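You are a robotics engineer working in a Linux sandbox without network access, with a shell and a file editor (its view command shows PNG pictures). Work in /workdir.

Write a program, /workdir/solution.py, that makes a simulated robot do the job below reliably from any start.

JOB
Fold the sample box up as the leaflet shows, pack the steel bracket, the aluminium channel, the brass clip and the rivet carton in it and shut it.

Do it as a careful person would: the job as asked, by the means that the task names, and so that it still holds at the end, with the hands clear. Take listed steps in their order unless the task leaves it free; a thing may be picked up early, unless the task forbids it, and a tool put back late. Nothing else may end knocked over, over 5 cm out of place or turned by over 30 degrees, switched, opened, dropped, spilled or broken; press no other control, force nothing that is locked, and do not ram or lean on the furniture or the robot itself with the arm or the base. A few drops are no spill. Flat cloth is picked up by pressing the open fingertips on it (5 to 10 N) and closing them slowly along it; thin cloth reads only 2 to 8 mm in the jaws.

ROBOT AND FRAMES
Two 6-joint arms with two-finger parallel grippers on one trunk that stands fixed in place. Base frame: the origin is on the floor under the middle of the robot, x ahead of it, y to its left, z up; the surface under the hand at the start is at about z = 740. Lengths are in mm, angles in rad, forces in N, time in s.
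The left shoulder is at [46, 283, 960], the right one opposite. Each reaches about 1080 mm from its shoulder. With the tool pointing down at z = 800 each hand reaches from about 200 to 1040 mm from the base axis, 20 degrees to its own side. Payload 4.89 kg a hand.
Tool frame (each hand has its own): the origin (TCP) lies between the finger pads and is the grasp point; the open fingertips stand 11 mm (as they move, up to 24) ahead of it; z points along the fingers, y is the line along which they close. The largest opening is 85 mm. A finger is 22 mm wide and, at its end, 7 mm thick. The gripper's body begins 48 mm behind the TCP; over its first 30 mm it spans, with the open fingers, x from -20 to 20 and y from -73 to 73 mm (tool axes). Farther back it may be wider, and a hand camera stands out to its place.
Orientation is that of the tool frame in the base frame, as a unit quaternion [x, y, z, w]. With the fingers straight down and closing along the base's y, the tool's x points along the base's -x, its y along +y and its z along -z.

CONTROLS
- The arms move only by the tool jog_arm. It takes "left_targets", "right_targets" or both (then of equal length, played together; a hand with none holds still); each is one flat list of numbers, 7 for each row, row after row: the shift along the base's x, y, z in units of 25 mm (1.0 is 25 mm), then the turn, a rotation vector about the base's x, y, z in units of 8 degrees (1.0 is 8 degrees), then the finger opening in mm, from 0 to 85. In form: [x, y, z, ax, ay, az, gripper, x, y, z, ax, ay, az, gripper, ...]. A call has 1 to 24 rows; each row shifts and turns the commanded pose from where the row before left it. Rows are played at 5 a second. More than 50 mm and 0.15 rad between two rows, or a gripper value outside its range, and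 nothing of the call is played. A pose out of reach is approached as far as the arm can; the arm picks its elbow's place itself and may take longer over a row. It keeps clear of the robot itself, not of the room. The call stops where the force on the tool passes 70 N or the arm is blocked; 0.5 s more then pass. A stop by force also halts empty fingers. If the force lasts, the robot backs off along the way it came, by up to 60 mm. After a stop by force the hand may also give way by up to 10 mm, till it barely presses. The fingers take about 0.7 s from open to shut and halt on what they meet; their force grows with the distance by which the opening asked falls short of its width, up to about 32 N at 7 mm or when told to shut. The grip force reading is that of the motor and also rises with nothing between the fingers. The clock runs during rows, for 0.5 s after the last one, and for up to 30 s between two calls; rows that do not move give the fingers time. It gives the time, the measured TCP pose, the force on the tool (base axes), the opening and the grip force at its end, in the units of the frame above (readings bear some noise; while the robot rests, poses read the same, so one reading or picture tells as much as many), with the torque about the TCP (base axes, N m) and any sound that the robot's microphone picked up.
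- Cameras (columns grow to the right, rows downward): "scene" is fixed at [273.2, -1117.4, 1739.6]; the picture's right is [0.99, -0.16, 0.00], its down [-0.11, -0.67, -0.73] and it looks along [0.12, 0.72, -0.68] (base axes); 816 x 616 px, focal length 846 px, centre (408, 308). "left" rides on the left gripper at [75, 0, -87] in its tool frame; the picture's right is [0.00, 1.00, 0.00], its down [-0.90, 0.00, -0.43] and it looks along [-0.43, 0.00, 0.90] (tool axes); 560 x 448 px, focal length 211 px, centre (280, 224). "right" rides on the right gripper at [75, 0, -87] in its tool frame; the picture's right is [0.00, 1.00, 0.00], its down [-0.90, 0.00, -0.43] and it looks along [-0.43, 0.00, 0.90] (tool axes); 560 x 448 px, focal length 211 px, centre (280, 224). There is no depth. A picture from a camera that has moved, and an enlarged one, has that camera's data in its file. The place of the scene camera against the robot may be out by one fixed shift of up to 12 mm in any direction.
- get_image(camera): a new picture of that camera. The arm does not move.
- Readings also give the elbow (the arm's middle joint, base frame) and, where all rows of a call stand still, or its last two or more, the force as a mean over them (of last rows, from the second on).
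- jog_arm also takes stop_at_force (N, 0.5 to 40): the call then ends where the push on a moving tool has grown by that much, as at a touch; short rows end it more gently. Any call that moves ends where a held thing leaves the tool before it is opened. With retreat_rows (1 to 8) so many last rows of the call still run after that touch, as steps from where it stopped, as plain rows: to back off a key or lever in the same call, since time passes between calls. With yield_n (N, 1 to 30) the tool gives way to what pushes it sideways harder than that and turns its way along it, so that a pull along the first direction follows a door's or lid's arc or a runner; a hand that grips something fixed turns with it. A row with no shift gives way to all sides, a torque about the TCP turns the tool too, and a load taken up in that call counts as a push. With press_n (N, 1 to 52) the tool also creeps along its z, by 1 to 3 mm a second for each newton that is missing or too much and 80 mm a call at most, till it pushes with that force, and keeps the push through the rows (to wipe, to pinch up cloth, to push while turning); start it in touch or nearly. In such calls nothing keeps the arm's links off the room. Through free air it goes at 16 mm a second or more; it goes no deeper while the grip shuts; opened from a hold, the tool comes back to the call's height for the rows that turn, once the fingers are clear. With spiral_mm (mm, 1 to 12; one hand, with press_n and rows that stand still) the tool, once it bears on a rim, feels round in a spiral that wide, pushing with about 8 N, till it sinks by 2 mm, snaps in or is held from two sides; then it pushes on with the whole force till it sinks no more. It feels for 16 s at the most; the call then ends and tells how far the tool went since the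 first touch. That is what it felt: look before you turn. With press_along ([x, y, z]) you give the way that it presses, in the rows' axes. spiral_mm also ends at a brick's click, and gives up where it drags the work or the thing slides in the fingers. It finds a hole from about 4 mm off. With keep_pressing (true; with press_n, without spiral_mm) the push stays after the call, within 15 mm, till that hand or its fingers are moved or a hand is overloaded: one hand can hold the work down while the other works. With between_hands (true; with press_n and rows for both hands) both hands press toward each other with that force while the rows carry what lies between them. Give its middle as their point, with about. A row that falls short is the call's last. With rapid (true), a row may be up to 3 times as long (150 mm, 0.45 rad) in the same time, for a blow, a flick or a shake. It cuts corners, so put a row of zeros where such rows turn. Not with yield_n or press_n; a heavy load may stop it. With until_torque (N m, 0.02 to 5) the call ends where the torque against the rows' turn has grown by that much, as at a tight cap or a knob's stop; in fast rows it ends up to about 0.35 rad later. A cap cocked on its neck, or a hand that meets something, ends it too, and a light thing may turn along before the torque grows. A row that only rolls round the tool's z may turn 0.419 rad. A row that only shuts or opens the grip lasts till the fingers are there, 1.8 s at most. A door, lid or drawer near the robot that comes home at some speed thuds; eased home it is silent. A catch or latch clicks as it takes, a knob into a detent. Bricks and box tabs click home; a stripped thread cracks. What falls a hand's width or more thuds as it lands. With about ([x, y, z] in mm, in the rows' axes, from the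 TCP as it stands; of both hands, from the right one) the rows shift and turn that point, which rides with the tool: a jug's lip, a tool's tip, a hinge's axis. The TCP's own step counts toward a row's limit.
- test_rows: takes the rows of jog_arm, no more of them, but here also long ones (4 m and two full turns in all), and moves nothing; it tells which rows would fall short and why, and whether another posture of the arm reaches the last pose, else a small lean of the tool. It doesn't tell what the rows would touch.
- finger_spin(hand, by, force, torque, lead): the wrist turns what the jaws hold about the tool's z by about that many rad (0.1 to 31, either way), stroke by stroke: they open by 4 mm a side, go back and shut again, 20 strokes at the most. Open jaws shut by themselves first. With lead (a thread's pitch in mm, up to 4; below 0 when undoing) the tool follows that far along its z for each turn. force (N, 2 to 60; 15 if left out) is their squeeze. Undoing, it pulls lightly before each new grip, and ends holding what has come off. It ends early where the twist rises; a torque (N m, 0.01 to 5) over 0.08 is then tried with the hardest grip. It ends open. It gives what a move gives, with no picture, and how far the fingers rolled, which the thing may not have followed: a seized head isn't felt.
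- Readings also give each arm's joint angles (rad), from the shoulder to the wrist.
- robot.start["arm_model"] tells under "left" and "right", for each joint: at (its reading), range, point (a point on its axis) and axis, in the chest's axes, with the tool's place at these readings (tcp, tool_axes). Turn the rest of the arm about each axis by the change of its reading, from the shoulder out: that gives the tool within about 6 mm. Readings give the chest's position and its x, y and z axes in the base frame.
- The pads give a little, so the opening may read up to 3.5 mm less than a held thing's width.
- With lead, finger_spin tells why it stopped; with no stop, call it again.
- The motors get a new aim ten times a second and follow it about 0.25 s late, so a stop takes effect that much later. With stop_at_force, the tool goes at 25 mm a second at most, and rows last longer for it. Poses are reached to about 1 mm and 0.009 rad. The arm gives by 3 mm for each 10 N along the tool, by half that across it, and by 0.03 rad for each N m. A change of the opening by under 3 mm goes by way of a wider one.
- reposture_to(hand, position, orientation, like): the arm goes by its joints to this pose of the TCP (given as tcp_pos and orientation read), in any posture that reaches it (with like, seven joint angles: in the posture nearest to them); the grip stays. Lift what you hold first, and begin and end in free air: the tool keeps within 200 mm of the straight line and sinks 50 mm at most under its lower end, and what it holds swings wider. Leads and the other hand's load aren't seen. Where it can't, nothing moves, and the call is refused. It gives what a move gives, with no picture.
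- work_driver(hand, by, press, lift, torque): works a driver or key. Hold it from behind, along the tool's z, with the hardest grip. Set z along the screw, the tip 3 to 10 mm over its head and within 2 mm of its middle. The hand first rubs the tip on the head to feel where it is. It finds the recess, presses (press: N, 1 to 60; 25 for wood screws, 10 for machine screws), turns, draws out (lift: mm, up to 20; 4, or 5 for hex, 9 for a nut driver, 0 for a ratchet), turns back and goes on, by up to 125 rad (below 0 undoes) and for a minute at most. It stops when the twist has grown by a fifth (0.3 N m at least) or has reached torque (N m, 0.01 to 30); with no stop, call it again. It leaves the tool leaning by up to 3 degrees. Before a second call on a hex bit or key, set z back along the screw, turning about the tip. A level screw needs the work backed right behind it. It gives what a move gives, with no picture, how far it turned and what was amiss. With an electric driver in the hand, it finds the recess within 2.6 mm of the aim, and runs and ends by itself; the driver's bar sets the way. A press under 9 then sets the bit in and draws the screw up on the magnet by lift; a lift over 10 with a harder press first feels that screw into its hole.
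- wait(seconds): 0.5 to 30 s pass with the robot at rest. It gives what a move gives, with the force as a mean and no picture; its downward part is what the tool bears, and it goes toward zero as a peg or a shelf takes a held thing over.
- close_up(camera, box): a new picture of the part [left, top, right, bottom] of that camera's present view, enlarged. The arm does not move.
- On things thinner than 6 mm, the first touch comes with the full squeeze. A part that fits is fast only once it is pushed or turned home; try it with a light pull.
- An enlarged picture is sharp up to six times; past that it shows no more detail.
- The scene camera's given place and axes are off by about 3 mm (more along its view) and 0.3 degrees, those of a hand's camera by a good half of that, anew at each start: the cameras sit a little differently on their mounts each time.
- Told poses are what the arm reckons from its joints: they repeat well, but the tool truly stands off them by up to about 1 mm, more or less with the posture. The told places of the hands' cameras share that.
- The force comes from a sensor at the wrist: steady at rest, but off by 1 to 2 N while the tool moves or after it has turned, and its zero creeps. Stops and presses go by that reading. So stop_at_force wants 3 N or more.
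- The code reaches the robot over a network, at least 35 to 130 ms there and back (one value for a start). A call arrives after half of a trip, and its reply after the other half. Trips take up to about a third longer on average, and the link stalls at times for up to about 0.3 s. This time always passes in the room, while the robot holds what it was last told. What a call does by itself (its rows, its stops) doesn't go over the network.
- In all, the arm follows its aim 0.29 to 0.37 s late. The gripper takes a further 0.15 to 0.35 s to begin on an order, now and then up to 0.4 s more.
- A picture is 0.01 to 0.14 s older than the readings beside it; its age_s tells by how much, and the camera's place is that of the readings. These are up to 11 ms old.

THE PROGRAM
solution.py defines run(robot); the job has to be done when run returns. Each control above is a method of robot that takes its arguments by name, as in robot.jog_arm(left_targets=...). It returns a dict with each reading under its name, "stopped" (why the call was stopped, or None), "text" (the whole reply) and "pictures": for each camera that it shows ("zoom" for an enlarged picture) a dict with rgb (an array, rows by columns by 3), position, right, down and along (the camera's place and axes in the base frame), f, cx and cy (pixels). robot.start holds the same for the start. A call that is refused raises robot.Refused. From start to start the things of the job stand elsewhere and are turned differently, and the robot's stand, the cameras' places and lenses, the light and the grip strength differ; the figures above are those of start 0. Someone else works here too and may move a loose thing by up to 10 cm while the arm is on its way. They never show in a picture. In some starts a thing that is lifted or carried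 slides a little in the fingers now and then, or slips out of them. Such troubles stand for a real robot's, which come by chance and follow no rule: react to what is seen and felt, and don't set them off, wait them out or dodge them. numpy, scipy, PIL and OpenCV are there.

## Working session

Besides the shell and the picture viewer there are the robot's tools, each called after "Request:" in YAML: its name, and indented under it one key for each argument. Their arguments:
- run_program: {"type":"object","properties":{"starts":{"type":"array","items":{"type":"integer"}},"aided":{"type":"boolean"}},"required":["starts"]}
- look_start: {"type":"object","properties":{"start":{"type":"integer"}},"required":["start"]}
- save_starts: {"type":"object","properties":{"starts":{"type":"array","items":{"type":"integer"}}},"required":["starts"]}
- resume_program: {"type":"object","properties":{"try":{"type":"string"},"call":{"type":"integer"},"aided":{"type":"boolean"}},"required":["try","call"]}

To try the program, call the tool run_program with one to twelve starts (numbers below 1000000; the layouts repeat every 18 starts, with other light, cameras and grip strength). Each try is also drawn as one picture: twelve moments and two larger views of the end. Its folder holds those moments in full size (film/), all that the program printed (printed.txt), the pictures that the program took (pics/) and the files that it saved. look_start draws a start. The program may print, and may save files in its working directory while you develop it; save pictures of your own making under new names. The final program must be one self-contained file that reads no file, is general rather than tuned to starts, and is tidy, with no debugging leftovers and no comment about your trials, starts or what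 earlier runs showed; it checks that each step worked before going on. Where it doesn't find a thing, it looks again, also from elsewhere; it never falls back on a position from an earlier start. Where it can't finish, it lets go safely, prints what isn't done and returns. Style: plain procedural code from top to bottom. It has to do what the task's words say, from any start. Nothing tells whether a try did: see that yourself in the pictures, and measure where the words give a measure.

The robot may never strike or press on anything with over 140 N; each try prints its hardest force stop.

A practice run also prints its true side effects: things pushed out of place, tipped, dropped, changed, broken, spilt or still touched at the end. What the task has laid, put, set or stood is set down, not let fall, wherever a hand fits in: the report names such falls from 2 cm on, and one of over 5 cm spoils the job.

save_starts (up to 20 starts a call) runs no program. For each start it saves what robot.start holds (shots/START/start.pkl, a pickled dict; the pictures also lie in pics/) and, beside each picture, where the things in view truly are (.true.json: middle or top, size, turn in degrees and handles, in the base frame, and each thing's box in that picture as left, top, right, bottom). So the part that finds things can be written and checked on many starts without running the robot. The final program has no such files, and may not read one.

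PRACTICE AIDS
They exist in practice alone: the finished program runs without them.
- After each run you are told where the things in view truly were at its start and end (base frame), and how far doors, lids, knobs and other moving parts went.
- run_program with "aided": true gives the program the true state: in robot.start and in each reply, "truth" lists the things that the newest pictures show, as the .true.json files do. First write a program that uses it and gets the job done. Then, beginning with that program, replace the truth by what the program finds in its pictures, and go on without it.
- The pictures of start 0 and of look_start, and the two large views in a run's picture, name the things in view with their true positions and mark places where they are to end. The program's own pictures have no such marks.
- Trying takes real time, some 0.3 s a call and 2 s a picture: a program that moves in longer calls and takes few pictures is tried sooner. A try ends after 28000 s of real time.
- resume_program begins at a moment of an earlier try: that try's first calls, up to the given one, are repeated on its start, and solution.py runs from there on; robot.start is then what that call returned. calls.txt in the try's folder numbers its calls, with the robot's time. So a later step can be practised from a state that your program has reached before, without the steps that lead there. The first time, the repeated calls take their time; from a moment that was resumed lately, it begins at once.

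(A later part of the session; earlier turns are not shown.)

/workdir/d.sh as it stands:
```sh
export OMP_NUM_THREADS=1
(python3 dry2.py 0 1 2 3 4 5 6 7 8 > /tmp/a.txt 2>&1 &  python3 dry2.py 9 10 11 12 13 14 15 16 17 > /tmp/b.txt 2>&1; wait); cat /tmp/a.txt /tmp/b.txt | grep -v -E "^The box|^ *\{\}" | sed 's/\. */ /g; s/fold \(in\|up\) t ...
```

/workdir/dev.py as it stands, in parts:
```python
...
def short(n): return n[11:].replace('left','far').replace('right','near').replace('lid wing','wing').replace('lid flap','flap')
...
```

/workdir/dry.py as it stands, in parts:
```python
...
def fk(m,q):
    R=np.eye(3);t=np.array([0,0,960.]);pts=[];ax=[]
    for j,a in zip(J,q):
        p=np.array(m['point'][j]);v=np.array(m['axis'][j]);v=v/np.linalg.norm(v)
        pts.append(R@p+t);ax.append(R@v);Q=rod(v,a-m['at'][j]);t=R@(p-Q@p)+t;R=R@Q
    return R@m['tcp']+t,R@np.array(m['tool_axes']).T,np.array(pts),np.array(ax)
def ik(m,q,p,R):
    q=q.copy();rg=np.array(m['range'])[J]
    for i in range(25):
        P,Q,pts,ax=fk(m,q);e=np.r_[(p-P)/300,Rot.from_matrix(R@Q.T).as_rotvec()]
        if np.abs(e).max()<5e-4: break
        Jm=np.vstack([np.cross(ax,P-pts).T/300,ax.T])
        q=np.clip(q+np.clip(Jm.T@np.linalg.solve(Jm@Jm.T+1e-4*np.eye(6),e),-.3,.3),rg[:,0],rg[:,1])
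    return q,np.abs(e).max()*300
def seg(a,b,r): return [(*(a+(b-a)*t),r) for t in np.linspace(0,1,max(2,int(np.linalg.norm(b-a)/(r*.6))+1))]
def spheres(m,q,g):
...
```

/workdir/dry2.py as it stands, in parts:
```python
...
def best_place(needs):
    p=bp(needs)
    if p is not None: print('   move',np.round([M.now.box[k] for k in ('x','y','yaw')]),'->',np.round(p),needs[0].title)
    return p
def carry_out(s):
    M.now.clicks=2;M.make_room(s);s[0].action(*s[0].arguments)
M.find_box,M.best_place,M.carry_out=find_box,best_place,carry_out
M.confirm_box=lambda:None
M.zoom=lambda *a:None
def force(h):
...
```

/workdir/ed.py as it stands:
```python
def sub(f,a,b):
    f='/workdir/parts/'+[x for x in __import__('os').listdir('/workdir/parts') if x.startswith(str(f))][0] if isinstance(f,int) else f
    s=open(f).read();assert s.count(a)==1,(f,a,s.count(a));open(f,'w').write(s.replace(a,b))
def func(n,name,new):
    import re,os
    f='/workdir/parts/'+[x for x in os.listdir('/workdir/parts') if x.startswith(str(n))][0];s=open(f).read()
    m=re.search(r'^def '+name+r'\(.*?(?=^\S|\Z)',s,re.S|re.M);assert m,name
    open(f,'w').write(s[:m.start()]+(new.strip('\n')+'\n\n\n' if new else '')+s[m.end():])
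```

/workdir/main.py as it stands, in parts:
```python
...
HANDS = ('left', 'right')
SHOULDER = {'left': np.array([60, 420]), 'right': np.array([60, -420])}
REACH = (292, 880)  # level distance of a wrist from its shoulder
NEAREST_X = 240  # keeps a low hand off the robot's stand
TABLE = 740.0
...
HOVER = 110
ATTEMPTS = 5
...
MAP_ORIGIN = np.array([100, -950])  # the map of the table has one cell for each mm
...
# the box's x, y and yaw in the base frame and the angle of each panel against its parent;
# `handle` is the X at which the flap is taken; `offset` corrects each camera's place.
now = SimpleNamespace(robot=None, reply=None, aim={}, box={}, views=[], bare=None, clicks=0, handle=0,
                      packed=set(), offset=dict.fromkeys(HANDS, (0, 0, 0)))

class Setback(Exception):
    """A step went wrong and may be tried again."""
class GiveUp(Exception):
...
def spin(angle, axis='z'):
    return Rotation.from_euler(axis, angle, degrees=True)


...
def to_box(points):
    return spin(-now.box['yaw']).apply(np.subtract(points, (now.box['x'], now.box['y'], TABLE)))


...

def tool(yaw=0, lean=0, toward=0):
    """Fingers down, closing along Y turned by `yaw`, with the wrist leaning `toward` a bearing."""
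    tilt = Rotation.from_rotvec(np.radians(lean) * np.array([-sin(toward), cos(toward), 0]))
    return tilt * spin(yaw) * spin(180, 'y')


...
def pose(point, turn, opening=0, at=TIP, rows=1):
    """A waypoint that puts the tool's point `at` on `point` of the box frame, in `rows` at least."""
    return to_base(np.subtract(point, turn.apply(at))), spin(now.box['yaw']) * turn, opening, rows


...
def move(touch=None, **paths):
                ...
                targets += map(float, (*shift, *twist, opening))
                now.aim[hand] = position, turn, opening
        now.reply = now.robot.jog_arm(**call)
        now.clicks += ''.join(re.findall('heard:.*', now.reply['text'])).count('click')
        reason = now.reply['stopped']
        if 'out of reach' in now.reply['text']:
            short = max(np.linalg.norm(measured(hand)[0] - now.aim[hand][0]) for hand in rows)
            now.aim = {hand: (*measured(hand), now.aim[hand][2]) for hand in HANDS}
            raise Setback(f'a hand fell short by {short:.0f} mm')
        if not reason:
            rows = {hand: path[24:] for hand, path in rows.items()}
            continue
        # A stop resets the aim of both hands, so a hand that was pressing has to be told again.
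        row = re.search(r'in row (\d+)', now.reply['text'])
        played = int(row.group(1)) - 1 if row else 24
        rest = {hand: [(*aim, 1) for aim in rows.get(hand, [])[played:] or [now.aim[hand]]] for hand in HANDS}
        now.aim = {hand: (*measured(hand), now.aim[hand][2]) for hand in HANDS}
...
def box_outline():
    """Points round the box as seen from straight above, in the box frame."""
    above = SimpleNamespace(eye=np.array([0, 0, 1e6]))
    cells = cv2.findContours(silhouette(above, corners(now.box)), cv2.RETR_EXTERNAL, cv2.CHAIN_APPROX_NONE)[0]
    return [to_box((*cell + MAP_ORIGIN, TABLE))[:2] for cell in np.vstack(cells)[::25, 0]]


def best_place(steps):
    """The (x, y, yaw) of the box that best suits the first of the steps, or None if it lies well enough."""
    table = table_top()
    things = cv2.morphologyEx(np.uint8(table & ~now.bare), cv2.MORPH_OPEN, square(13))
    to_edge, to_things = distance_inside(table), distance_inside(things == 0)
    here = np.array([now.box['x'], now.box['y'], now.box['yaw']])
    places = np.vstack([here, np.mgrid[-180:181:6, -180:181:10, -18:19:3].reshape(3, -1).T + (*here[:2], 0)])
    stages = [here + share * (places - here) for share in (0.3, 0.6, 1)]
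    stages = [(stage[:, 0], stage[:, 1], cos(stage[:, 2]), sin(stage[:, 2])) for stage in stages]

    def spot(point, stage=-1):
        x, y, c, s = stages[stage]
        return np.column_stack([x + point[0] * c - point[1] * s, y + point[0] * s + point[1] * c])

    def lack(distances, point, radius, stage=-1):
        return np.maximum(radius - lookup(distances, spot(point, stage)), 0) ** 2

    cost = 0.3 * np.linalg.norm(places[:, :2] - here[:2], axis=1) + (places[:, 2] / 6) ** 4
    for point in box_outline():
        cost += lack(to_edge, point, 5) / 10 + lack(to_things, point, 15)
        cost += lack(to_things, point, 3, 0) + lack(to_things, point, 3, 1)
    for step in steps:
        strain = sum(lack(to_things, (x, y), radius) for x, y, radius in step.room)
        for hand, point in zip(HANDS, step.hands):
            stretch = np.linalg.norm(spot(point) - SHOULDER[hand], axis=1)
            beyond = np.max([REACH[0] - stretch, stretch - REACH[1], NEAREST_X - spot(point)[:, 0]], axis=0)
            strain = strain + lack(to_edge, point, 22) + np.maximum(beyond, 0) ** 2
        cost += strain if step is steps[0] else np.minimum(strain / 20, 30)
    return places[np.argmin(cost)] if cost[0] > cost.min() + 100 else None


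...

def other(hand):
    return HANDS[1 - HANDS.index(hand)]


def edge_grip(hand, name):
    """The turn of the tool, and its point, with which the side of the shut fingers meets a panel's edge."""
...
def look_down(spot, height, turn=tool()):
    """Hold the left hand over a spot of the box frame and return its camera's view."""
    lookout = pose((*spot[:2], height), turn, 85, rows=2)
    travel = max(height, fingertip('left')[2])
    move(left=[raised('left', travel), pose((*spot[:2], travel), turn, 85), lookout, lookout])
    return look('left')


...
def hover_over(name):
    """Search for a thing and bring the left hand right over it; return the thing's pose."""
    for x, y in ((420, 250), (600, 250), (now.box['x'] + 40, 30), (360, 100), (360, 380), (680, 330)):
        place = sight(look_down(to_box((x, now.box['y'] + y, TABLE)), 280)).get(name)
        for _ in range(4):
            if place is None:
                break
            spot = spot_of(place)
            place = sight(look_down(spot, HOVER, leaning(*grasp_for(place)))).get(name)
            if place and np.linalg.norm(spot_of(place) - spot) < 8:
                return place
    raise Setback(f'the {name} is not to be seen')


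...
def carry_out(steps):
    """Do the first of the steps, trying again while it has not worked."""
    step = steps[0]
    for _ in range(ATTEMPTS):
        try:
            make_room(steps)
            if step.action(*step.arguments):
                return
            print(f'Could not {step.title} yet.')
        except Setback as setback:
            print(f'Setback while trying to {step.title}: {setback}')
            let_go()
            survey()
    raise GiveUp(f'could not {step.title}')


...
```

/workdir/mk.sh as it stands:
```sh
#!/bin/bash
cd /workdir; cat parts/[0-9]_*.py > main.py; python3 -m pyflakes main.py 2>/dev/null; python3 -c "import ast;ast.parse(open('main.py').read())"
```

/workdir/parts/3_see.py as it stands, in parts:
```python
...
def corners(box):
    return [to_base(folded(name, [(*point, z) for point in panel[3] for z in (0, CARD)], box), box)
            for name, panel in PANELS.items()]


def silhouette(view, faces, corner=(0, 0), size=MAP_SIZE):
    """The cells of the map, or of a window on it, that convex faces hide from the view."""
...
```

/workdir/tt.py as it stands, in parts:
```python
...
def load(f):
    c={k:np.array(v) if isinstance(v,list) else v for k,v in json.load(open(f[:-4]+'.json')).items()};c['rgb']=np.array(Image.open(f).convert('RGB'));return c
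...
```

```bash
cd /workdir && printf "import sys; sys.path.insert(0,'/workdir')\nfrom dev import *\nM.ATTEMPTS=2\n_co=M.carry_out\ndef _c(s):\n    if 'front wall' in s[0].title: raise M.GiveUp('dev end')\n    _co(s)\nM.carry_out=_c\n" > solution.py; cat dry.py
```

```text
"Kinematic stand-in for the robot: reports clearances and joint limits along the rows."
import numpy as np,pickle,json,sys,inspect
from scipy.spatial.transform import Rotation as Rot
from scipy.spatial.distance import cdist
J=[0,1,3,4,5,6]
def rod(a,t):
    K=np.array([[0,-a[2],a[1]],[a[2],0,-a[0]],[-a[1],a[0],0]]);return np.eye(3)+np.sin(t)*K+(1-np.cos(t))*K@K
def fk(m,q):
    R=np.eye(3);t=np.array([0,0,960.]);pts=[];ax=[]
    for j,a in zip(J,q):
        p=np.array(m['point'][j]);v=np.array(m['axis'][j]);v=v/np.linalg.norm(v)
        pts.append(R@p+t);ax.append(R@v);Q=rod(v,a-m['at'][j]);t=R@(p-Q@p)+t;R=R@Q
    return R@m['tcp']+t,R@np.array(m['tool_axes']).T,np.array(pts),np.array(ax)
def ik(m,q,p,R):
    q=q.copy();rg=np.array(m['range'])[J]
    for i in range(25):
        P,Q,pts,ax=fk(m,q);e=np.r_[(p-P)/300,Rot.from_matrix(R@Q.T).as_rotvec()]
        if np.abs(e).max()<5e-4: break
        Jm=np.vstack([np.cross(ax,P-pts).T/300,ax.T])
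        q=np.clip(q+np.clip(Jm.T@np.linalg.solve(Jm@Jm.T+1e-4*np.eye(6),e),-.3,.3),rg[:,0],rg[:,1])
    return q,np.abs(e).max()*300
def seg(a,b,r): return [(*(a+(b-a)*t),r) for t in np.linspace(0,1,max(2,int(np.linalg.norm(b-a)/(r*.6))+1))]
def spheres(m,q,g):
    P,R,pts,ax=fk(m,q);u=lambda v:v/np.linalg.norm(v)
    e2=pts[2]+ax[1]*((pts[1]-pts[2])@ax[1]);w=P-242*R[:,2]
    A=seg(pts[1],e2,58)+seg(e2,pts[2],58)+seg(pts[2],pts[3],42)+seg(pts[3]-15*u(pts[4]-pts[3]),pts[4],43)+seg(pts[4]-18*u(w-pts[4]),w,43)+seg(w-18*R[:,2],P-105*R[:,2],40)
    z=np.interp(g,[0,20,40,60,85],[24,23.7,22,18.7,11.5]);H=[];a=np.array
    for s in (1,-1):
        for x in (-5,5): H+=seg(a([x,s*(g/2+4),z-6]),a([x,s*(g/2+7),z-36]),6.5)
        H+=seg(a([0,s*(g/2+13),z-50]),a([0,s*(47+g*.1),-74-g*.12]),18)+seg(a([0,s*(g/2+10),z-48]),a([0,s*12,-80]),19)
        H+=[(s*80,0,-98,25)]+seg(a([s*35,0,-110]),a([s*70,0,-100]),10)
    H+=[(0,0,-80,32)]
    H=a(H);H[:,:3]=H[:,:3]@R.T+P
    return np.vstack([a(A),H]),len(A)
LEAF={4:((909,-185),-97),7:((826,-299),-79)}
def things(s):
    d={}
    for c in ['scene','left','right']:
        for t in json.load(open(f'/workdir/shots/{s}/pics/000_{c}.true.json'))['things']: d[t['name']]=t
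    return d
class Fake:
    Refused=RuntimeError
    def __init__(s,n,warn=20):
        s.start=pickle.load(open(f'/workdir/shots/{n}/start.pkl','rb'));s.r=dict(s.start);s.m=s.start['arm_model'];s.T=things(n);s.warn=warn
        s.r['truth']=[s.T['sample box']];s.r['text']=''
        s.q={h:np.array(s.m[h]['at'])[J] for h in s.m};s.calls=0;s.log=[]
        c,y=(s.T['box leaflet']['centre'][:2],s.T['box leaflet']['yaw']) if 'box leaflet' in s.T else LEAF[n]
        y=np.radians(y);u=np.array([np.cos(y),np.sin(y),0]);v=np.array([-np.sin(y),np.cos(y),0])
        s.leaf=np.array([np.array([*c,740])+a*u+(-96+b*135)*v+[0,0,265*b] for a in np.linspace(-210,210,29) for b in np.linspace(0,1,20)])
    def jog_arm(s,left_targets=None,right_targets=None,**kw):
        s.calls+=1;T={h:np.reshape(v,(-1,7)) for h,v in (('left',left_targets),('right',right_targets)) if v is not None}
        n=len(next(iter(T.values())));assert n<=24;r=s.r=dict(s.r);r['stopped']=None
        w=dict(hands=999,self=999,arms=999,leaf=999,table=999,plate=999,reach=999,wrist=999)
        for i in range(n):
            for h,v in T.items():
                assert np.linalg.norm(v[i,:3])*25<=50 and np.radians(np.linalg.norm(v[i,3:6])*8)<=.42
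                p=r[h+'_tcp_pos']=np.array(r[h+'_tcp_pos'])+v[i,:3]*25
                R=Rot.from_rotvec(np.radians(v[i,3:6]*8))*Rot.from_quat(r[h+'_orientation']);r[h+'_orientation']=R.as_quat();r[h+'_opening']=v[i,6]
                s.q[h],e=ik(s.m[h],s.q[h],p,R.as_matrix())
                W=p-R.apply([0,0,242]);tz=(p+R.apply([0,0,24]))[2]-740;d=W[:2]-(60,420 if h=='left' else -420);lean=W[2]-p[2]<228
                w['self']=min(w['self'],6+np.linalg.norm(d)-np.interp(tz,[0,60,170,280],[288,280,265,235] if lean else [288 if abs(d[1])>1.2*d[0] and abs(R.apply([1,0,0])[1])>.5 else 275,250,205,200]))
                w['reach']=min(w['reach'],-e if e>1 else np.degrees(s.q[h][2]));w['wrist']=min(w['wrist'],np.degrees(abs(np.sin(s.q[h][4]))))
            (A,na),(B,nb)=[spheres(s.m[h],s.q[h],r[h+'_opening']) for h in ('left','right')]
            d=cdist(A[:,:3],B[:,:3])-A[:,3:]-B[:,3];w['hands']=min(w['hands'],d[na:,nb:].min()+10);d[na:,nb:]=999;w['arms']=min(w['arms'],d.min()-12);C=np.vstack([A,B])
            w['leaf']=min(w['leaf'],(cdist(C[:,:3],s.leaf)-C[:,3:]).min());D=C[C[:,3]>7]
            w['table']=min(w['table'],(D[:,2]-D[:,3]-740).min()+10)
            w['plate']=min(w['plate'],(np.hypot(np.maximum(0,C[:,0]-165),np.maximum(0,C[:,2]-798))-C[:,3]).min())
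        r['t']+=n*.2+.6
        bad={k:round(float(v)) for k,v in w.items() if v<s.warn}
        if bad: s.log.append((bad,'<'.join(f'{f.function}:{f.lineno}' for f in inspect.stack()[2:6] if f.function not in('<module>','main'))))
        return r
    def wait(s,seconds): s.r['t']+=seconds;s.r['stopped']=None;return s.r
    def close_up(s,**k): return s.r
    def get_image(s,**k): return s.r
if __name__=='__main__':
    import runpy,io,contextlib
    for n in sys.argv[1:]:
        F=Fake(int(n))
        with contextlib.redirect_stdout(io.StringIO()):
            import lib;lib.S['dry']=True
            runpy.run_path('/workdir/solution.py')['run'](F)
        print(n,'t',round(F.r['t']),'calls',F.calls)
        for l in F.log: print('  ',*l)
```

Request:
run_program:
  starts: [109]
  aided: true

```text
start 109: the program ran to its end; ended at 261 s after 146 calls; force stops 1, the hardest at 70 N; side effects: none; picture: runs/058_start109/film.png
truly, at the start (base frame, mm): sample box middle [351.0, -284.0, 741.0], turned 174.0 degrees; steel bracket middle [305.0, -54.0, 749.0], turned -7.0 degrees; sample box inside top [351.0, -286.0, 743.0], turned 174.0 degrees; aluminium channel middle [389.0, 143.0, 749.0], turned 31.0 degrees; brass clip middle [547.0, 145.0, 749.0], turned -164.0 degrees; rivet carton middle [320.0, 29.0, 749.0], turned -79.0 degrees; box leaflet middle [668.0, -340.0, 873.0], turned -82.0 degrees; sample box left side middle [456.0, -295.0, 741.0], turned to 0.0 degrees (shut 90.0, open 0.0); sample box left back ear middle [444.0, -405.0, 741.0], turned to 0.0 degrees (shut 90.0, open 0.0); sample box left front ear middle [468.0, -184.0, 741.0], turned to -0.0 degrees (shut 90.0, open 0.0); sample box left lid wing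 middle [423.0, -513.0, 741.0], turned to 0.0 degrees (shut 90.0, open 0.0); sample box back wall middle [339.0, -394.0, 741.0], turned to -0.0 degrees (shut 90.0, open 0.0); sample box front wall middle [363.0, -174.0, 741.0], turned to -0.0 degrees (shut 90.0, open 0.0); sample box wall top middle [366.0, -147.0, 741.0], turned to -0.0 degrees (shut 90.0, open 0.0); sample box inner wall middle [368.0, -120.0, 741.0], turned to 0.0 degrees (shut 90.0, open 0.0); sample box lid middle [328.0, -499.0, 741.0], turned to 0.0 degrees (shut 90.0, open 0.0)
truly, at the end (base frame, mm): sample box middle [380.0, -318.0, 741.0], turned 174.0 degrees; steel bracket middle [307.0, -48.0, 749.0], turned 5.0 degrees; sample box inside top [379.0, -320.0, 743.0], turned 174.0 degrees; aluminium channel middle [389.0, 143.0, 749.0], turned 31.0 degrees; brass clip middle [547.0, 145.0, 749.0], turned -164.0 degrees; rivet carton middle [320.0, 29.0, 749.0], turned -79.0 degrees; sample box left front ear middle [441.0, -242.0, 766.0], turned to 92.5 degrees (shut 90.0, open 0.0); sample box front wall middle [391.0, -208.0, 742.0], turned to 0.1 degrees (shut 90.0, open 0.0); sample box lid middle [357.0, -533.0, 741.0], turned to 0.0 degrees (shut 90.0, open 0.0); sample box wall top middle [394.0, -181.0, 742.0], turned to -0.0 degrees (shut 90.0, open 0.0); sample box left lid wing middle [451.0, -546.0, 742.0], turned to 0.3 degrees (shut 90.0, open 0.0); sample box inner wall middle [397.0, -154.0, 742.0], turned to -0.0 degrees (shut 90.0, open 0.0); sample box lid flap middle [346.0, -631.0, 752.0], turned to 30.8 degrees (shut 90.0, open 0.0); sample box left side middle [461.0, -327.0, 766.0], turned to 88.8 degrees (shut 90.0, open 0.0); sample box right front ear middle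 [292.0, -203.0, 767.0], turned to -40.4 degrees (shut 90.0, open 0.0); sample box left back ear middle [466.0, -432.0, 765.0], turned to -37.6 degrees (shut 90.0, open 0.0)
truly, parts that move: sample box left side turns from 90 (shut) to 0 (open) degrees: 0 at the start, 0 to 157.8 on the way, 88.8 at the end; sample box left back ear turns from 90 (shut) to 0 (open) degrees: 0 at the start, -68.8 to 0.1 on the way, -37.6 at the end; sample box left front ear turns from 90 (shut) to 0 (open) degrees: -0 at the start, -68.9 to 165.7 on the way, 92.5 at the end; sample box left lid wing turns from 90 (shut) to 0 (open) degrees: 0 at the start, 0 to 0.4 on the way, 0.3 at the end; sample box back wall turns from 90 (shut) to 0 (open) degrees: -0 at the start, -0.1 to 0.3 on the way, -0 at the end; sample box front wall turns from 90 (shut) to 0 (open) degrees: -0 at the start, -0 to 0.1 on the way, 0.1 at the end; sample box wall top turns from 90 (shut) to 0 (open) degrees: -0 at the start, -0 to -0 on the way, -0 at the end; sample box inner wall turns from 90 (shut) to 0 (open) degrees: 0 at the start, 0 to 0 on the way, -0 at the end
Setback while trying to fold up the near side: stopped in row 4 (right hand): the force on the tool passed its limit at 70 N (the readings are from after the stop); the commanded pose is now the measured one
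Setback while trying to fold in the near front ear: a hand fell short by 62 mm
Setback while trying to fold in the near front ear: a hand fell short by 61 mm
Stopped: could not fold in the near front ear. Not done: fold in the near front ear, fold and lock the front wall, fold in the far back ear, fold in the near back ear, fold up the back wall, fold in the far wing, fold in the near wing, fold in the flap, pack the steel bracket, pack the aluminium channel, pack the brass clip, pack the rivet carton, check the contents, shut the box
```

```bash
cd /workdir && cp main.py solution.py; grep -n -E "PLAN|SURVEY|STEP" runs/058_start109/log.txt | cut -c1-160; awk '/near front ear$/{f=1} f' runs/058_start109/log.txt | cut -c1-420 | head -30; awk '/STEP.*near side/{f=1} f' runs/058_start109/log.txt | cut -c1-300 | sed -n 1,45p
```

```text
5:SURVEY 4 box(351,-285,-6.0) err(-0.0,-1.0,-0.0) tilt0 
9:SURVEY 7 box(350,-285,-6.0) err(-0.5,-1.0,-0.0) tilt0 
21:SURVEY 18 box(351,-285,-6.0) err(-0.2,-0.5,-0.0) tilt0 
22:STEP 18 fold up the far side
45:SURVEY 39 box(349,-285,-6.2) err(-0.2,-0.5,-0.2) tilt0 
46:STEP 39 fold up the near side
47:PLAN (402.8,-244.5,-12.0)
66:SURVEY 56 box(349,-285,-6.2) err(0.3,-0.5,-0.2) tilt0 
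79:SURVEY 68 box(402,-245,-11.8) err(0.3,-0.0,0.2) tilt0 
96:SURVEY 81 box(408,-246,-11.8) err(0.8,-0.0,0.2) tilt0 
119:SURVEY 102 box(410,-246,-10.9) err(0.2,-0.0,0.1) tilt0 far front ear:-38/-31
120:STEP 102 fold in the far front ear
121:PLAN (374.2,-316.0,6.0)
134:SURVEY 114 box(374,-316,6.0) err(-0.3,1.0,0.0) tilt0 far front ear:-38/-31
148:SURVEY 125 box(374,-317,6.0) err(-0.3,0.5,0.0) tilt0 
149:STEP 125 fold in the near front ear
150:PLAN (379.7,-316.5,-6.0)
163:SURVEY 137 box(380,-318,-6.0) err(-0.3,0.5,0.0) tilt0 
170:SURVEY 141 box(380,-318,-6.0) err(-0.3,0.5,0.0) tilt0 
177:SURVEY 145 box(380,-318,-6.0) err(-0.3,0.5,0.0) tilt0 
STEP 125 fold in the near front ear
PLAN (379.7,-316.5,-6.0)
126 t224 grip_flap:757<slide_box:517<make_room:533 r(1.0,-337.6,93.3) e(1.1,-0.7,-0.1) F(1.5,1.0,0.7) g46.1
127 pic left confirm_box:541<grip_flap:758<slide_box:517<make_room:533
128 pic right confirm_box:541<grip_flap:758<slide_box:517<make_room:533
129 t226 grip_flap:759<slide_box:517<make_room:533 r(1.4,-352.2,23.9) e(1.5,-0.7,-0.8) F(1.2,0.5,0.6) g46.1
130 t230 grip_flap:760<slide_box:517<make_room:533 r(1.7,-315.3,10.6) e(1.7,-1.3,-0.7) F(1.1,1.1,0.5) g13.1
131 t232 grip_flap:761<slide_box:517<make_room:533 r(1.3,-315.6,15.0) e(1.4,-0.3,2.2) F(0.7,3.7,9.7) g3.2
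132 t236 slide_box:523<make_room:533 r(1.9,-316.7,15.9) e(1.9,-1.3,1.2) F(2.4,0.1,3.5) g2.9
133 t238 release_flap:770<slide_box:524<make_room:533 r(1.5,-347.2,40.6) e(1.4,-1.3,0.1) F(0.6,1.4,0.1) g23.9
134 t240 release_flap:771<slide_box:524<make_room:533 r(1.4,-346.6,219.8) e(1.4,-0.7,-0.2) F(0.9,0.3,0.3) g23.9
135 t243 stand_back:407<survey:422<make_room:534 l(39.8,119.6,225.9) e(-0.2,-0.5,-0.1) F(-0.1,0.6,-1.0) g85.1 r(41.2,-230.3,226.5) e(1.1,-0.4,0.5) F(0.0,0.7,-0.3) g85.1
136 pic left survey:423<make_room:534
137 pic right survey:423<make_room:534
SURVEY 137 box(380,-318,-6.0) err(-0.3,0.5,0.0) tilt0 
138 t247 fold_ear:675 l(-125.3,95.0,165.6) e(21.2,1.9,58.4) F(-0.6,-1.6,4.3) g45.2 r(4.0,-66.1,120.4) e(4.0,-15.0,11.1) F(1.0,0.1,1.2) g0.0
   ! left hand out of reach, approached as far as the arm can: row 11 (row 11: the arm would meet the other arm; short by 6.0 mm and 0.052 rad)
SAY Setback while trying to fold in the near front ear: a hand fell short by 62 mm
139 t250 stand_back:407<survey:422 l(40.1,120.7,225.6) e(0.3,0.6,-0.4) F(-0.1,0.8,-0.7) g85.1 r(40.4,-229.3,225.4) e(0.4,0.6,-0.6) F(0.6,0.2,-0.3) g85.1
140 pic left survey:423
141 pic right survey:423
SURVEY 141 box(380,-318,-6.0) err(-0.3,0.5,0.0) tilt0 
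142 t254 fold_ear:675 l(-126.3,96.5,164.3) e(20.2,3.6,57.1) F(-0.6,-1.4,4.3) g45.2 r(3.0,-65.1,119.4) e(3.1,-14.2,10.0) F(0.8,0.3,0.4) g0.0
   ! left hand out of reach, approached as far as the arm can: row 11 (row 11: the arm would meet the other arm; short by 5.0 mm and 0.035 rad)
SAY Setback while trying to fold in the near front ear: a hand fell short by 61 mm
143 t258 stand_back:407<survey:422 l(40.0,120.6,226.4) e(0.1,0.6,0.4) F(-0.3,0.2,-0.9) g85.1 r(40.4,-230.4,225.6) e(0.4,-0.4,-0.4) F(0.5,0.5,-0.4) g84.8
144 pic left survey:423
145 pic right survey:423
SURVEY 145 box(380,-318,-6.0) err(-0.3,0.5,0.0) tilt0 
SAY Stopped: could not fold in the near front ear. Not done: fold in the near front ear, fold and lock the front wall, fold in the far back ear, fold in the near back ear, fold up the back wall, fold in the far wing, fold in the near wing, fold in the flap, pack the steel bracket, pack the aluminium channel, pack the brass clip, pack the rivet carton, check the contents, shut the box
STEP 39 fold up the near side
PLAN (402.8,-244.5,-12.0)
40 t72 pin:568<pry:588<grip_flap:751<slide_box:517<make_room:533 l(47.3,-190.1,114.6) e(-0.7,-0.1,0.1) F(-0.0,3.0,0.6) g0.0 r(47.6,-353.2,113.9) e(-0.4,0.8,-0.6) F(-2.9,-2.4,0.1) g0.0
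41 pic left confirm_box:541<pin:570<pry:588<grip_flap:751<slide_box:517<make_room:533
42 pic right confirm_box:541<pin:570<pry:588<grip_flap:751<slide_box:517<make_room:533
43 t74 pin:571<pry:588<grip_flap:751<slide_box:517<make_room:533 l(48.2,-190.4,5.6) e(0.2,-0.4,0.6) F(-0.5,3.0,4.2) g0.0
44 t76 pin:572<pry:588<grip_flap:751<slide_box:517<make_room:533 r(48.0,-353.4,6.5) e(-0.1,0.6,-0.5) F(-3.3,-2.4,0.1) g0.0
45 t78 pry:589<grip_flap:751<slide_box:517<make_room:533 r(47.6,-354.1,-0.2) e(-0.4,-0.1,3.8) F(0.4,0.2,0.1) g0.0
46 t79 pry:592<grip_flap:751<slide_box:517<make_room:533 l(48.3,-190.5,4.3) e(0.2,-0.2,14.1) F(-4.4,9.0,25.1) g0.0 r(47.6,-350.5,1.2) e(-0.4,0.5,0.4) F(0.1,-0.4,0.2) g0.0
47 t81 pry:599<grip_flap:751<slide_box:517<make_room:533 r(47.8,-347.8,1.4) e(-0.3,-5.3,1.5) F(1.5,-16.1,0.3) g0.0
48 t82 pry:614<grip_flap:751<slide_box:517<make_room:533 r(47.5,-347.9,-0.3) e(-0.5,0.2,1.4) F(0.6,-2.0,3.3) g0.0
49 t84 pry:615<grip_flap:751<slide_box:517<make_room:533 r(47.8,-347.5,0.5) e(-0.2,-5.0,1.6) F(-0.2,-17.3,-0.1) g0.0
50 t86 pry:616<grip_flap:751<slide_box:517<make_room:533 r(47.9,-339.2,24.8) e(-0.2,-3.0,1.9) F(0.9,-11.3,3.5) g0.0
51 t88 push_up:627<grip_flap:752<slide_box:517<make_room:533 r(47.2,-351.8,2.5) e(-0.8,0.5,0.0) F(0.2,-0.2,0.1) g0.0
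52 t90 push_up:628<grip_flap:752<slide_box:517<make_room:533 r(47.7,-324.7,29.5) e(-0.3,-1.0,1.2) F(1.0,-4.9,1.1) g0.0
53 t91 grip_flap:753<slide_box:517<make_room:533 r(47.3,-358.1,25.3) e(-0.7,-0.2,0.3) F(0.1,0.5,-0.4) g0.0
54 t95 stand_back:407<survey:422<grip_flap:755<slide_box:517<make_room:533 l(39.3,119.8,226.0) e(-0.7,-0.3,0.0) F(-0.0,0.3,-0.9) g85.1 r(39.8,-229.4,225.9) e(-0.2,0.6,-0.1) F(3.1,1.9,-0.6) g85.1
55 pic left survey:423<grip_flap:755<slide_box:517<make_room:533
   T  flap=31;
56 pic right survey:423<grip_flap:755<slide_box:517<make_room:533
SURVEY 56 box(349,-285,-6.2) err(0.3,-0.5,-0.2) tilt0 
57 t98 grip_flap:757<slide_box:517<make_room:533 r(48.2,-336.1,93.3) e(0.2,0.9,0.0) F(3.7,2.2,0.5) g46.1
58 pic left confirm_box:541<grip_flap:758<slide_box:517<make_room:533
59 pic right confirm_box:541<grip_flap:758<slide_box:517<make_room:533
60 t100 grip_flap:759<slide_box:517<make_room:533 r(47.9,-351.3,24.3) e(-0.1,0.2,-0.4) F(3.0,2.8,0.0) g46.1
61 t104 grip_flap:760<slide_box:517<make_room:533 r(47.6,-313.9,10.7) e(-0.4,0.1,-0.6) F(3.3,2.4,0.4) g13.1
62 t106 grip_flap:761<slide_box:517<make_room:533 r(48.0,-313.8,14.7) e(-0.1,1.5,1.9) F(2.1,5.7,8.6) g3.2
63 t110 slide_box:523<make_room:533 r(48.3,-316.3,15.8) e(0.3,-0.8,1.3) F(2.4,0.7,4.3) g2.9
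64 t113 release_flap:770<slide_box:524<make_room:533 r(48.3,-345.6,39.8) e(0.3,0.3,-0.6) F(2.5,3.4,0.1) g23.9
65 t114 release_flap:771<slide_box:524<make_room:533 r(48.5,-346.4,219.4) e(0.5,-0.3,-0.5) F(2.7,2.9,-0.3) g23.9
66 t117 stand_back:407<survey:422<make_room:534 l(39.5,120.0,226.1) e(-0.5,-0.0,0.1) F(-0.4,0.8,-1.4) g85.1 r(40.8,-229.4,226.6) e(0.7,0.7,0.6) F(2.2,2.5,-0.4) g85.1
67 pic left survey:423<make_room:534
68 pic right survey:423<make_room:534
SURVEY 68 box(402,-245,-11.8) err(0.3,-0.0,0.2) tilt0 
69 t121 pin:568<pry:588<fold_side:652 l(49.5,-0.4,114.5) e(-0.6,-0.4,-0.0) F(-0.1,3.9,0.1) g0.0 r(-145.7,-0.1,114.5) e(0.3,0.0,0.0) F(2.4,2.6,0.5) g0.0
70 pic left confirm_box:541<pin:570<pry:588<fold_side:652
71 pic right confirm_box:541<pin:570<pry:588<fold_side:652
72 t123 pin:571<pry:588<fold_side:652 l(49.4,-0.7,6.6) e(-0.6,-0.7,1.6) F(-1.5,3.7,6.0) g0.0
73 t124 pin:572<pry:588<fold_side:652 r(-145.6,0.1,7.3) e(0.4,0.2,0.3) F(2.9,2.8,-0.3) g0.0
74 t126 pry:589<fold_side:652 r(-145.3,0.5,-0.3) e(0.7,0.6,3.7) F(-0.4,-0.1,0.3) g0.0
75 t128 pry:592<fold_side:652 l(50.4,-1.2,5.8) e(0.3,-0.8,13.5) F(-9.4,5.4,32.8) g0.0 r(-143.0,-0.1,1.5) e(-0.0,-0.0,0.8) F(-0.6,-0.2,-0.5) g0.0
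76 t130 pry:599<fold_side:652 r(-137.7,-0.6,0.9) e(-3.4,-0.5,0.1) F(-10.0,-1.6,1.8) g0.0
77 t131 pry:606<fold_side:652 r(-135.7,-0.6,0.7) e(-5.2,-0.6,0.1) F(-14.8,-0.5,1.4) g0.0
78 t132 pry:614<fold_side:652 r(-135.2,0.0,-0.2) e(0.9,0.1,1.6) F(-0.2,-0.4,0.2) g0.0
   ! stopped in row 4 (right hand): the force on the tool passed its limit at 70 N (the readings are from after the stop); the commanded pose is now the measured one
```

```bash
cd /workdir && cat > t_arm.py <<'EOF'
import numpy as np,pickle,main as M
from dry import *
S=pickle.load(open('shots/1/start.pkl','rb'));m=S['arm_model']
def solve(h,pose):
    q=np.array(m[h]['at'])[J];P,R,_,_=fk(m[h],q);R0=Rot.from_matrix(R)
    tw=(pose[1]*R0.inv()).as_rotvec()
    for s in np.linspace(0,1,12): q,e=ik(m[h],q,P+s*(pose[0]-P),(Rot.from_rotvec(tw*s)*R0).as_matrix())
    return q
def gap(pl,pr,show=False):
    ql,qr=solve('left',pl),solve('right',pr)
    (A,na),(B,nb)=spheres(m['left'],ql,pl[2]),spheres(m['right'],qr,pr[2])
    d=cdist(A[:,:3],B[:,:3])-A[:,3:]-B[:,3];d[na:,nb:]=999;i,j=np.unravel_index(d.argmin(),d.shape)
    if show:
        print(i,na,A[i].round(),j,nb,B[j].round());print(fk(m['left'],ql)[2].round());print(fk(m['right'],qr)[2].round())
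    return d.min()-12
if __name__=='__main__':
    for b,z,zr in (((380,-318,-6),160,115),((382,-290,-6),9,-3),((382,-290,-6),110,110)):
        M.now.box=dict(zip(('x','y','yaw'),b))
        print(b,z,gap(M.pose((-146.5+(z==160)*18,93,z),M.tool(90),45),M.pose((0,-50-(z==160)*13,zr),M.tool(0,35,-90)),True))
EOF
python3 t_arm.py
```

```text
77 51 [ 254. -292. 1022.   25.] 1 51 [ 153. -318.  994.   58.]
[[  60.  420.  960.]
 [ -60.  352.  960.]
 [ 151.  245. 1337.]
 [ 324.  -63. 1166.]
 [ 213. -125. 1166.]
 [ 262. -212. 1066.]]
[[  60. -420.  960.]
 [ 159. -324.  960.]
 [  -2. -346. 1374.]
 [ 203. -556. 1114.]
 [ 294. -467. 1114.]
 [ 363. -475.  991.]]
(380, -318, -6) 160 12.401119618083342
77 51 [ 238. -262.  871.   25.] 0 51 [ 147. -313.  960.   58.]
[[  60.  420.  960.]
 [ -60.  352.  960.]
 [ 177.  199. 1303.]
 [ 307.  -33. 1015.]
 [ 197.  -95. 1015.]
 [ 246. -182.  915.]]
[[  60. -420.  960.]
 [ 147. -313.  960.]
 [ 142. -477. 1373.]
 [ 208. -531.  991.]
 [ 288. -433.  991.]
 [ 367. -434.  873.]]
(382, -290, -6) 9 41.93453453969667
77 51 [ 238. -262.  972.   25.] 0 51 [ 147. -313.  960.   58.]
[[  60.  420.  960.]
 [ -60.  352.  960.]
 [ 149.  248. 1339.]
 [ 307.  -33. 1116.]
 [ 197.  -95. 1116.]
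 [ 246. -182. 1016.]]
[[  60. -420.  960.]
 [ 147. -313.  960.]
 [ -13. -352. 1373.]
 [ 208. -531. 1104.]
 [ 288. -433. 1104.]
 [ 367. -434.  986.]]
(382, -290, -6) 110 9.758816426583294
```

```bash
cd /workdir && python3 - <<'EOF'
s=open('dry.py').read()
s=s.replace("A=seg(pts[1],e2,58)+","A=[(*pts[1],76),(*(pts[1]+40*u(pts[2]-pts[1])),74)]+seg(pts[1],e2,58)+")
open('dry.py','w').write(s)
s=open('dry2.py').read()
s=s.replace("""    if p is not None: print('   move',np.round([M.now.box[k] for k in ('x','y','yaw')]),'->',np.round(p),needs[0].title)
""","""    if p is not None:
        a=np.array([M.now.box[k] for k in ('x','y','yaw')]);T=M.now.robot.T;g=[]
        for s in np.linspace(0,1,25):
            C=M.corners({**M.now.box,**dict(zip(('x','y','yaw'),a+s*(p-a)))});P=np.vstack([u+(v-u)*np.linspace(0,1,40)[:,None] for c in C for u,v in zip(c[::2],np.roll(c[::2],1,0))]);P=P[P[:,2]<762]
            g.append(min([np.linalg.norm(np.maximum(np.abs(M.spin(-T[o]['yaw']).apply(P-T[o]['centre'])[:,:2])-np.array(T[o]['size'][:2])/2,0),axis=1).min() for o in M.THINGS if o not in M.now.packed]+[__import__('dry').cdist(P,M.now.robot.leaf).min()]))
        print('   move',np.round(a),'->',np.round(p),needs[0].title,*(('gap',round(g[0]),round(min(g)),round(g[-1])) if min(g)<15 else ()))
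""")
open('dry2.py','w').write(s)
EOF
time W=15 bash d.sh
```

```text
0 edge 221 268
   move [ 460 -190 2 ] -> [ 406 -210 0 ]  far side gap 6 6 52
   move [ 406 -210 0 ] -> [ 472 -200 3 ]  near back ear
    {'hands fold_front': 13, 'table fold_wing': 13, 'table shut': 14}
1 edge 169 223
   move [ 351 -284 -6 ] -> [ 399 -244 -12 ]  near side gap 17 0 7
   move [ 399 -244 -12 ] -> [ 357 -294 0 ]  far front ear gap 7 0 30
   move [ 357 -294 0 ] -> [ 381 -294 -6 ]  near front ear
   move [ 381 -294 -6 ] -> [ 429 -154 -12 ]  near back ear
   move [ 429 -154 -12 ] -> [ 411 -284 12 ]  near wing
    {'leaf fold_side': 4, 'arms fold_ear': -12, 'hands fold_front': 13, 'self fold_ear': 8, 'table fold_wing': 13, 'leaf fold_wing': 10, 'table shut': 14}
2 edge 244 276
   move [ 388 -233 17 ] -> [ 394 -273 0 ]  far side
   move [ 394 -273 0 ] -> [ 424 -243 -6 ]  near side
   move [ 424 -243 -6 ] -> [ 412 -293 12 ]  far front ear
   move [ 412 -293 12 ] -> [ 424 -283 9 ]  near front ear
   move [ 424 -283 9 ] -> [ 478 -253 9 ]  near back ear
   move [ 478 -253 9 ] -> [ 460 -263 3 ]  far wing
   move [ 460 -263 3 ] -> [ 460 -253 6 ]  near wing
    {'arms fold_ear': 11, 'hands fold_front': 13, 'table fold_wing': 13, 'table shut': 14}
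3 edge 279 224
   move [ 493 -188 -23 ] -> [ 493 -188 0 ]  far side gap 24 10 10
    {'hands fold_front': 13, 'table fold_wing': 13, 'table shut': 14}
4 edge 375 273
   move [ 586 -156 12 ] -> [ 586 -156 0 ]  far wing
    {'hands fold_front': 13, 'table fold_wing': 13, 'table shut': 14}
5 edge 330 273
   move [ 511 -214 -6 ] -> [ 493 -174 -3 ]  far wing
    {'hands fold_front': 13, 'table fold_wing': 13, 'table shut': 14}
6 edge 338 179
   move [ 519 -273 -7 ] -> [ 489 -233 6 ]  near wing
    {'hands fold_front': 13, 'table fold_wing': 13, 'table shut': 14}
7 edge 286 176
   move [ 507 -268 25 ] -> [ 507 -278 -6 ]  far side gap 2 0 13
   move [ 507 -278 -6 ] -> [ 453 -258 6 ]  near wing
    {'hands fold_front': 13, 'table fold_wing': 13, 'table shut': 14}
8 edge 243 317
   move [442 -80 -1 ] -> [442 -30 -3 ]  far wing
    {'hands fold_front': 13, 'table fold_wing': 13, 'table shut': 14}
9 edge 290 268
   move [ 430 -210 33 ] -> [ 460 -210 6 ]  far side gap 12 12 42
   move [ 460 -210 6 ] -> [ 472 -210 6 ]  near back ear
    {'hands fold_front': 13, 'table fold_wing': 13, 'table shut': 14}
10 edge 242 371
   move [458 -70 -1 ] -> [446 -80 3 ]  far side
    {'hands fold_front': 13, 'table fold_wing': 13, 'table shut': 14}
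11 edge 175 327
   move [ 360 -126 -1 ] -> [ 390 -106 -3 ]  near side
   move [ 390 -106 -3 ] -> [444 -76 6 ]  near wing
    {'hands fold_front': 13, 'self fold_ear': 9, 'table fold_wing': 13, 'table shut': 14}
12 edge 329 327
   move [496 -86 -27 ] -> [ 478 -136 0 ]  far side
   move [ 478 -136 0 ] -> [ 496 -136 -3 ]  near side
    {'self make_room': 5, 'hands fold_front': 13, 'leaf fold_wing': 12, 'table fold_wing': 13, 'table shut': 14}
13 edge 185 326
   move [ 434 -122 2 ] -> [ 452 -122 3 ]  near front ear
   move [ 452 -122 3 ] -> [ 470 -152 3 ]  far wing
    {'hands fold_front': 13, 'leaf fold_ear': 13, 'table fold_wing': 13, 'table shut': 14}
14 edge 284 224
   move [ 424 -263 -19 ] -> [ 478 -233 3 ]  far side
    {'hands fold_front': 13, 'table fold_wing': 13, 'table shut': 14}
15 edge 385 270
   move [ 503 -185 16 ] -> [ 551 -205 6 ]  far side gap 3 0 13
   move [ 551 -205 6 ] -> [ 533 -195 0 ]  near wing
    {'hands fold_front': 13, 'table fold_wing': 13, 'table shut': 14}
16 edge 275 221
   move [ 421 -242 -5 ] -> [ 475 -222 3 ]  near side
    {'hands fold_front': 13, 'table fold_wing': 13, 'table shut': 14}
17 edge 279 282
    {'hands fold_front': 13, 'table fold_wing': 13, 'table shut': 14}
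real	3m4.881s
user	5m57.433s
sys	0m1.073s
```

```bash
cd /workdir && python3 - <<'EOF'
from ed import *
sub(1,"NEAREST_X = 240","BERTH = 335  # least level distance of a hand from the other arm's shoulder\nNEAREST_X = 240")
sub(4,"""    cells = cv2.findContours(silhouette(above, corners(now.box)), cv2.RETR_EXTERNAL, cv2.CHAIN_APPROX_NONE)[0]
    return [to_box((*cell + MAP_ORIGIN, TABLE))[:2] for cell in np.vstack(cells)[::25, 0]]
""","""    rim = np.vstack(cv2.findContours(silhouette(above, corners(now.box)), cv2.RETR_EXTERNAL, cv2.CHAIN_APPROX_NONE)[0])
    cells = np.vstack([rim[::30], cv2.approxPolyDP(rim, 4, True)])[:, 0]
    return [to_box((*cell + MAP_ORIGIN, TABLE))[:2] for cell in cells]
""")
sub(4,"for share in (0.3, 0.6, 1)]","for share in (0.2, 0.4, 0.6, 0.8, 1)]")
sub(4,"        cost += lack(to_things, point, 3, 0) + lack(to_things, point, 3, 1)\n","        cost += np.max([lack(to_things, point, 10, stage) for stage in range(4)], axis=0)\n")
sub(4,"""            stretch = np.linalg.norm(spot(point) - SHOULDER[hand], axis=1)
            beyond = np.max([REACH[0] - stretch, stretch - REACH[1], NEAREST_X - spot(point)[:, 0]], axis=0)
""","""            stretch, berth = (np.linalg.norm(spot(point) - SHOULDER[arm], axis=1) for arm in (hand, other(hand)))
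            beyond = np.max([REACH[0] - stretch, stretch - REACH[1], BERTH - berth, NEAREST_X - spot(point)[:, 0]], 0)
""")
sub(5,"""def other(hand):
    return HANDS[1 - HANDS.index(hand)]


""","")
sub(2,"def tool(yaw=0","""def other(hand):
    return HANDS[1 - HANDS.index(hand)]


def tool(yaw=0""")
EOF
./mk.sh; time W=12 bash d.sh
```

```text
0 edge 221 268
   move [ 460 -190 2 ] -> [ 406 -210 0 ]  far side gap 6 6 52
   move [ 406 -210 0 ] -> [ 472 -200 3 ]  near back ear
1 edge 169 223
   move [ 351 -284 -6 ] -> [ 387 -254 -15 ]  near side gap 17 0 12
   move [ 387 -254 -15 ] -> [ 399 -244 -12 ]  near side gap 12 7 7
   move [ 399 -244 -12 ] -> [ 381 -324 12 ]  far front ear gap 7 1 50
   move [ 381 -324 12 ] -> [ 405 -274 -9 ]  near front ear
   move [ 405 -274 -9 ] -> [ 429 -154 -12 ]  near back ear
   move [ 429 -154 -12 ] -> [ 411 -284 12 ]  near wing
    {'leaf fold_side': 4, 'self fold_ear': 8, 'leaf fold_wing': 10}
2 edge 244 276
   move [ 388 -233 17 ] -> [ 400 -273 -6 ]  far side
   move [ 400 -273 -6 ] -> [ 442 -233 6 ]  near side
   move [ 442 -233 6 ] -> [ 406 -283 12 ]  far front ear
   move [ 406 -283 12 ] -> [ 454 -263 3 ]  near front ear
   move [ 454 -263 3 ] -> [ 460 -263 -6 ]  far back ear
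   move [ 460 -263 -6 ] -> [ 472 -253 12 ]  near back ear
   move [ 472 -253 12 ] -> [ 466 -253 0 ]  far wing
   move [ 466 -253 0 ] -> [ 460 -253 6 ]  near wing
    {'leaf fold_side': 6}
3 edge 279 224
   move [ 493 -188 -23 ] -> [ 487 -188 3 ]  far side gap 24 12 17
4 edge 375 273
   move [ 586 -156 12 ] -> [ 586 -156 0 ]  far wing
5 edge 330 273
   move [ 511 -214 -6 ] -> [ 493 -174 -3 ]  far wing
6 edge 338 179
   move [ 519 -273 -7 ] -> [ 489 -233 6 ]  near wing
7 edge 286 176
   move [ 507 -268 25 ] -> [ 507 -288 -6 ]  far side gap 2 2 15
   move [ 507 -288 -6 ] -> [ 453 -258 6 ]  near wing
8 edge 243 317
   move [442 -80 -1 ] -> [442 -30 -3 ]  far wing
9 edge 290 268
   move [ 430 -210 33 ] -> [ 460 -240 9 ]  far side gap 12 12 60
   move [ 460 -240 9 ] -> [ 478 -230 6 ]  near back ear
10 edge 242 371
   move [458 -70 -1 ] -> [446 -80 3 ]  far side
11 edge 175 327
   move [ 360 -126 -1 ] -> [ 390 -106 -3 ]  near side
   move [ 390 -106 -3 ] -> [444 -76 6 ]  near wing
    {'self fold_ear': 9}
12 edge 329 327
   move [496 -86 -27 ] -> [484 -66 0 ]  far side
   move [484 -66 0 ] -> [496 -86 -3 ]  near side
    {'self make_room': 5}
13 edge 185 326
   move [ 434 -122 2 ] -> [ 452 -122 3 ]  near front ear
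   move [ 452 -122 3 ] -> [ 470 -152 3 ]  far wing
14 edge 284 224
   move [ 424 -263 -19 ] -> [ 478 -233 3 ]  far side
15 edge 385 270
   move [ 503 -185 16 ] -> [ 539 -215 9 ]  far side gap 3 3 18
   move [ 539 -215 9 ] -> [ 551 -205 6 ]  near side gap 18 13 13
   move [ 551 -205 6 ] -> [ 551 -205 0 ]  near front ear gap 13 13 16
   move [ 551 -205 0 ] -> [ 539 -205 6 ] fold and lock the front wall gap 16 11 11
16 edge 275 221
   move [ 421 -242 -5 ] -> [ 475 -222 3 ]  far side
17 edge 279 282
real	3m58.084s
user	7m44.744s
sys	0m1.016s
```

```bash
cd /workdir && python3 - <<'EOF'
from ed import *
sub(1,"""# `handle` is the X at which the flap is taken; `offset` corrects each camera's place.
now = SimpleNamespace(robot=None, reply=None, aim={}, box={}, views=[], bare=None, clicks=0, handle=0,
""","""# `handle` is the X at which the flap is taken; `offset` corrects each camera's place; `margin`
# narrows the arms' room after a hand has fallen short.
now = SimpleNamespace(robot=None, reply=None, aim={}, box={}, views=[], bare=None, clicks=0, handle=0, margin=0,
""")
sub(2,"""            raise Setback(f'a hand fell short""","""            now.margin += 15
            raise Setback(f'a hand fell short""")
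sub(4,"np.maximum(beyond, 0) ** 2","np.maximum(beyond + now.margin, 0) ** 2")
sub(7,"""    step = steps[0]
    for _ in range(ATTEMPTS):""","""    step, now.margin = steps[0], 0
    for _ in range(ATTEMPTS):""")
sub(6,"""    for x, y in ((420, 250), (600, 250), (now.box['x'] + 40, 30), (360, 100), (360, 380), (680, 330)):
""","""    lookouts = (420, 250), (600, 250), (now.box['x'] + 40, 30), (360, 100), (360, 380), (680, 330)
    for index, (x, y) in enumerate(lookouts):
""")
sub(6,"look_down(spot, HOVER, leaning","look_down(spot, HOVER + 20 * index, leaning")
EOF
./mk.sh; cp main.py solution.py; awk 'length>120' main.py; python3 dry2.py 17; sed -n '/^def hover_over/,/^def pack/p' main.py
```

```text
17 edge 279 282
The box is folded, packed and shut.
    {}
def hover_over(name):
    """Search for a thing and bring the left hand right over it; return the thing's pose."""
    lookouts = (420, 250), (600, 250), (now.box['x'] + 40, 30), (360, 100), (360, 380), (680, 330)
    for index, (x, y) in enumerate(lookouts):
        place = sight(look_down(to_box((x, now.box['y'] + y, TABLE)), 280)).get(name)
        for _ in range(4):
            if place is None:
                break
            spot = spot_of(place)
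            place = sight(look_down(spot, HOVER + 20 * index, leaning(*grasp_for(place)))).get(name)
            if place and np.linalg.norm(spot_of(place) - spot) < 8:
                return place
    raise Setback(f'the {name} is not to be seen')


def pack(name):
```

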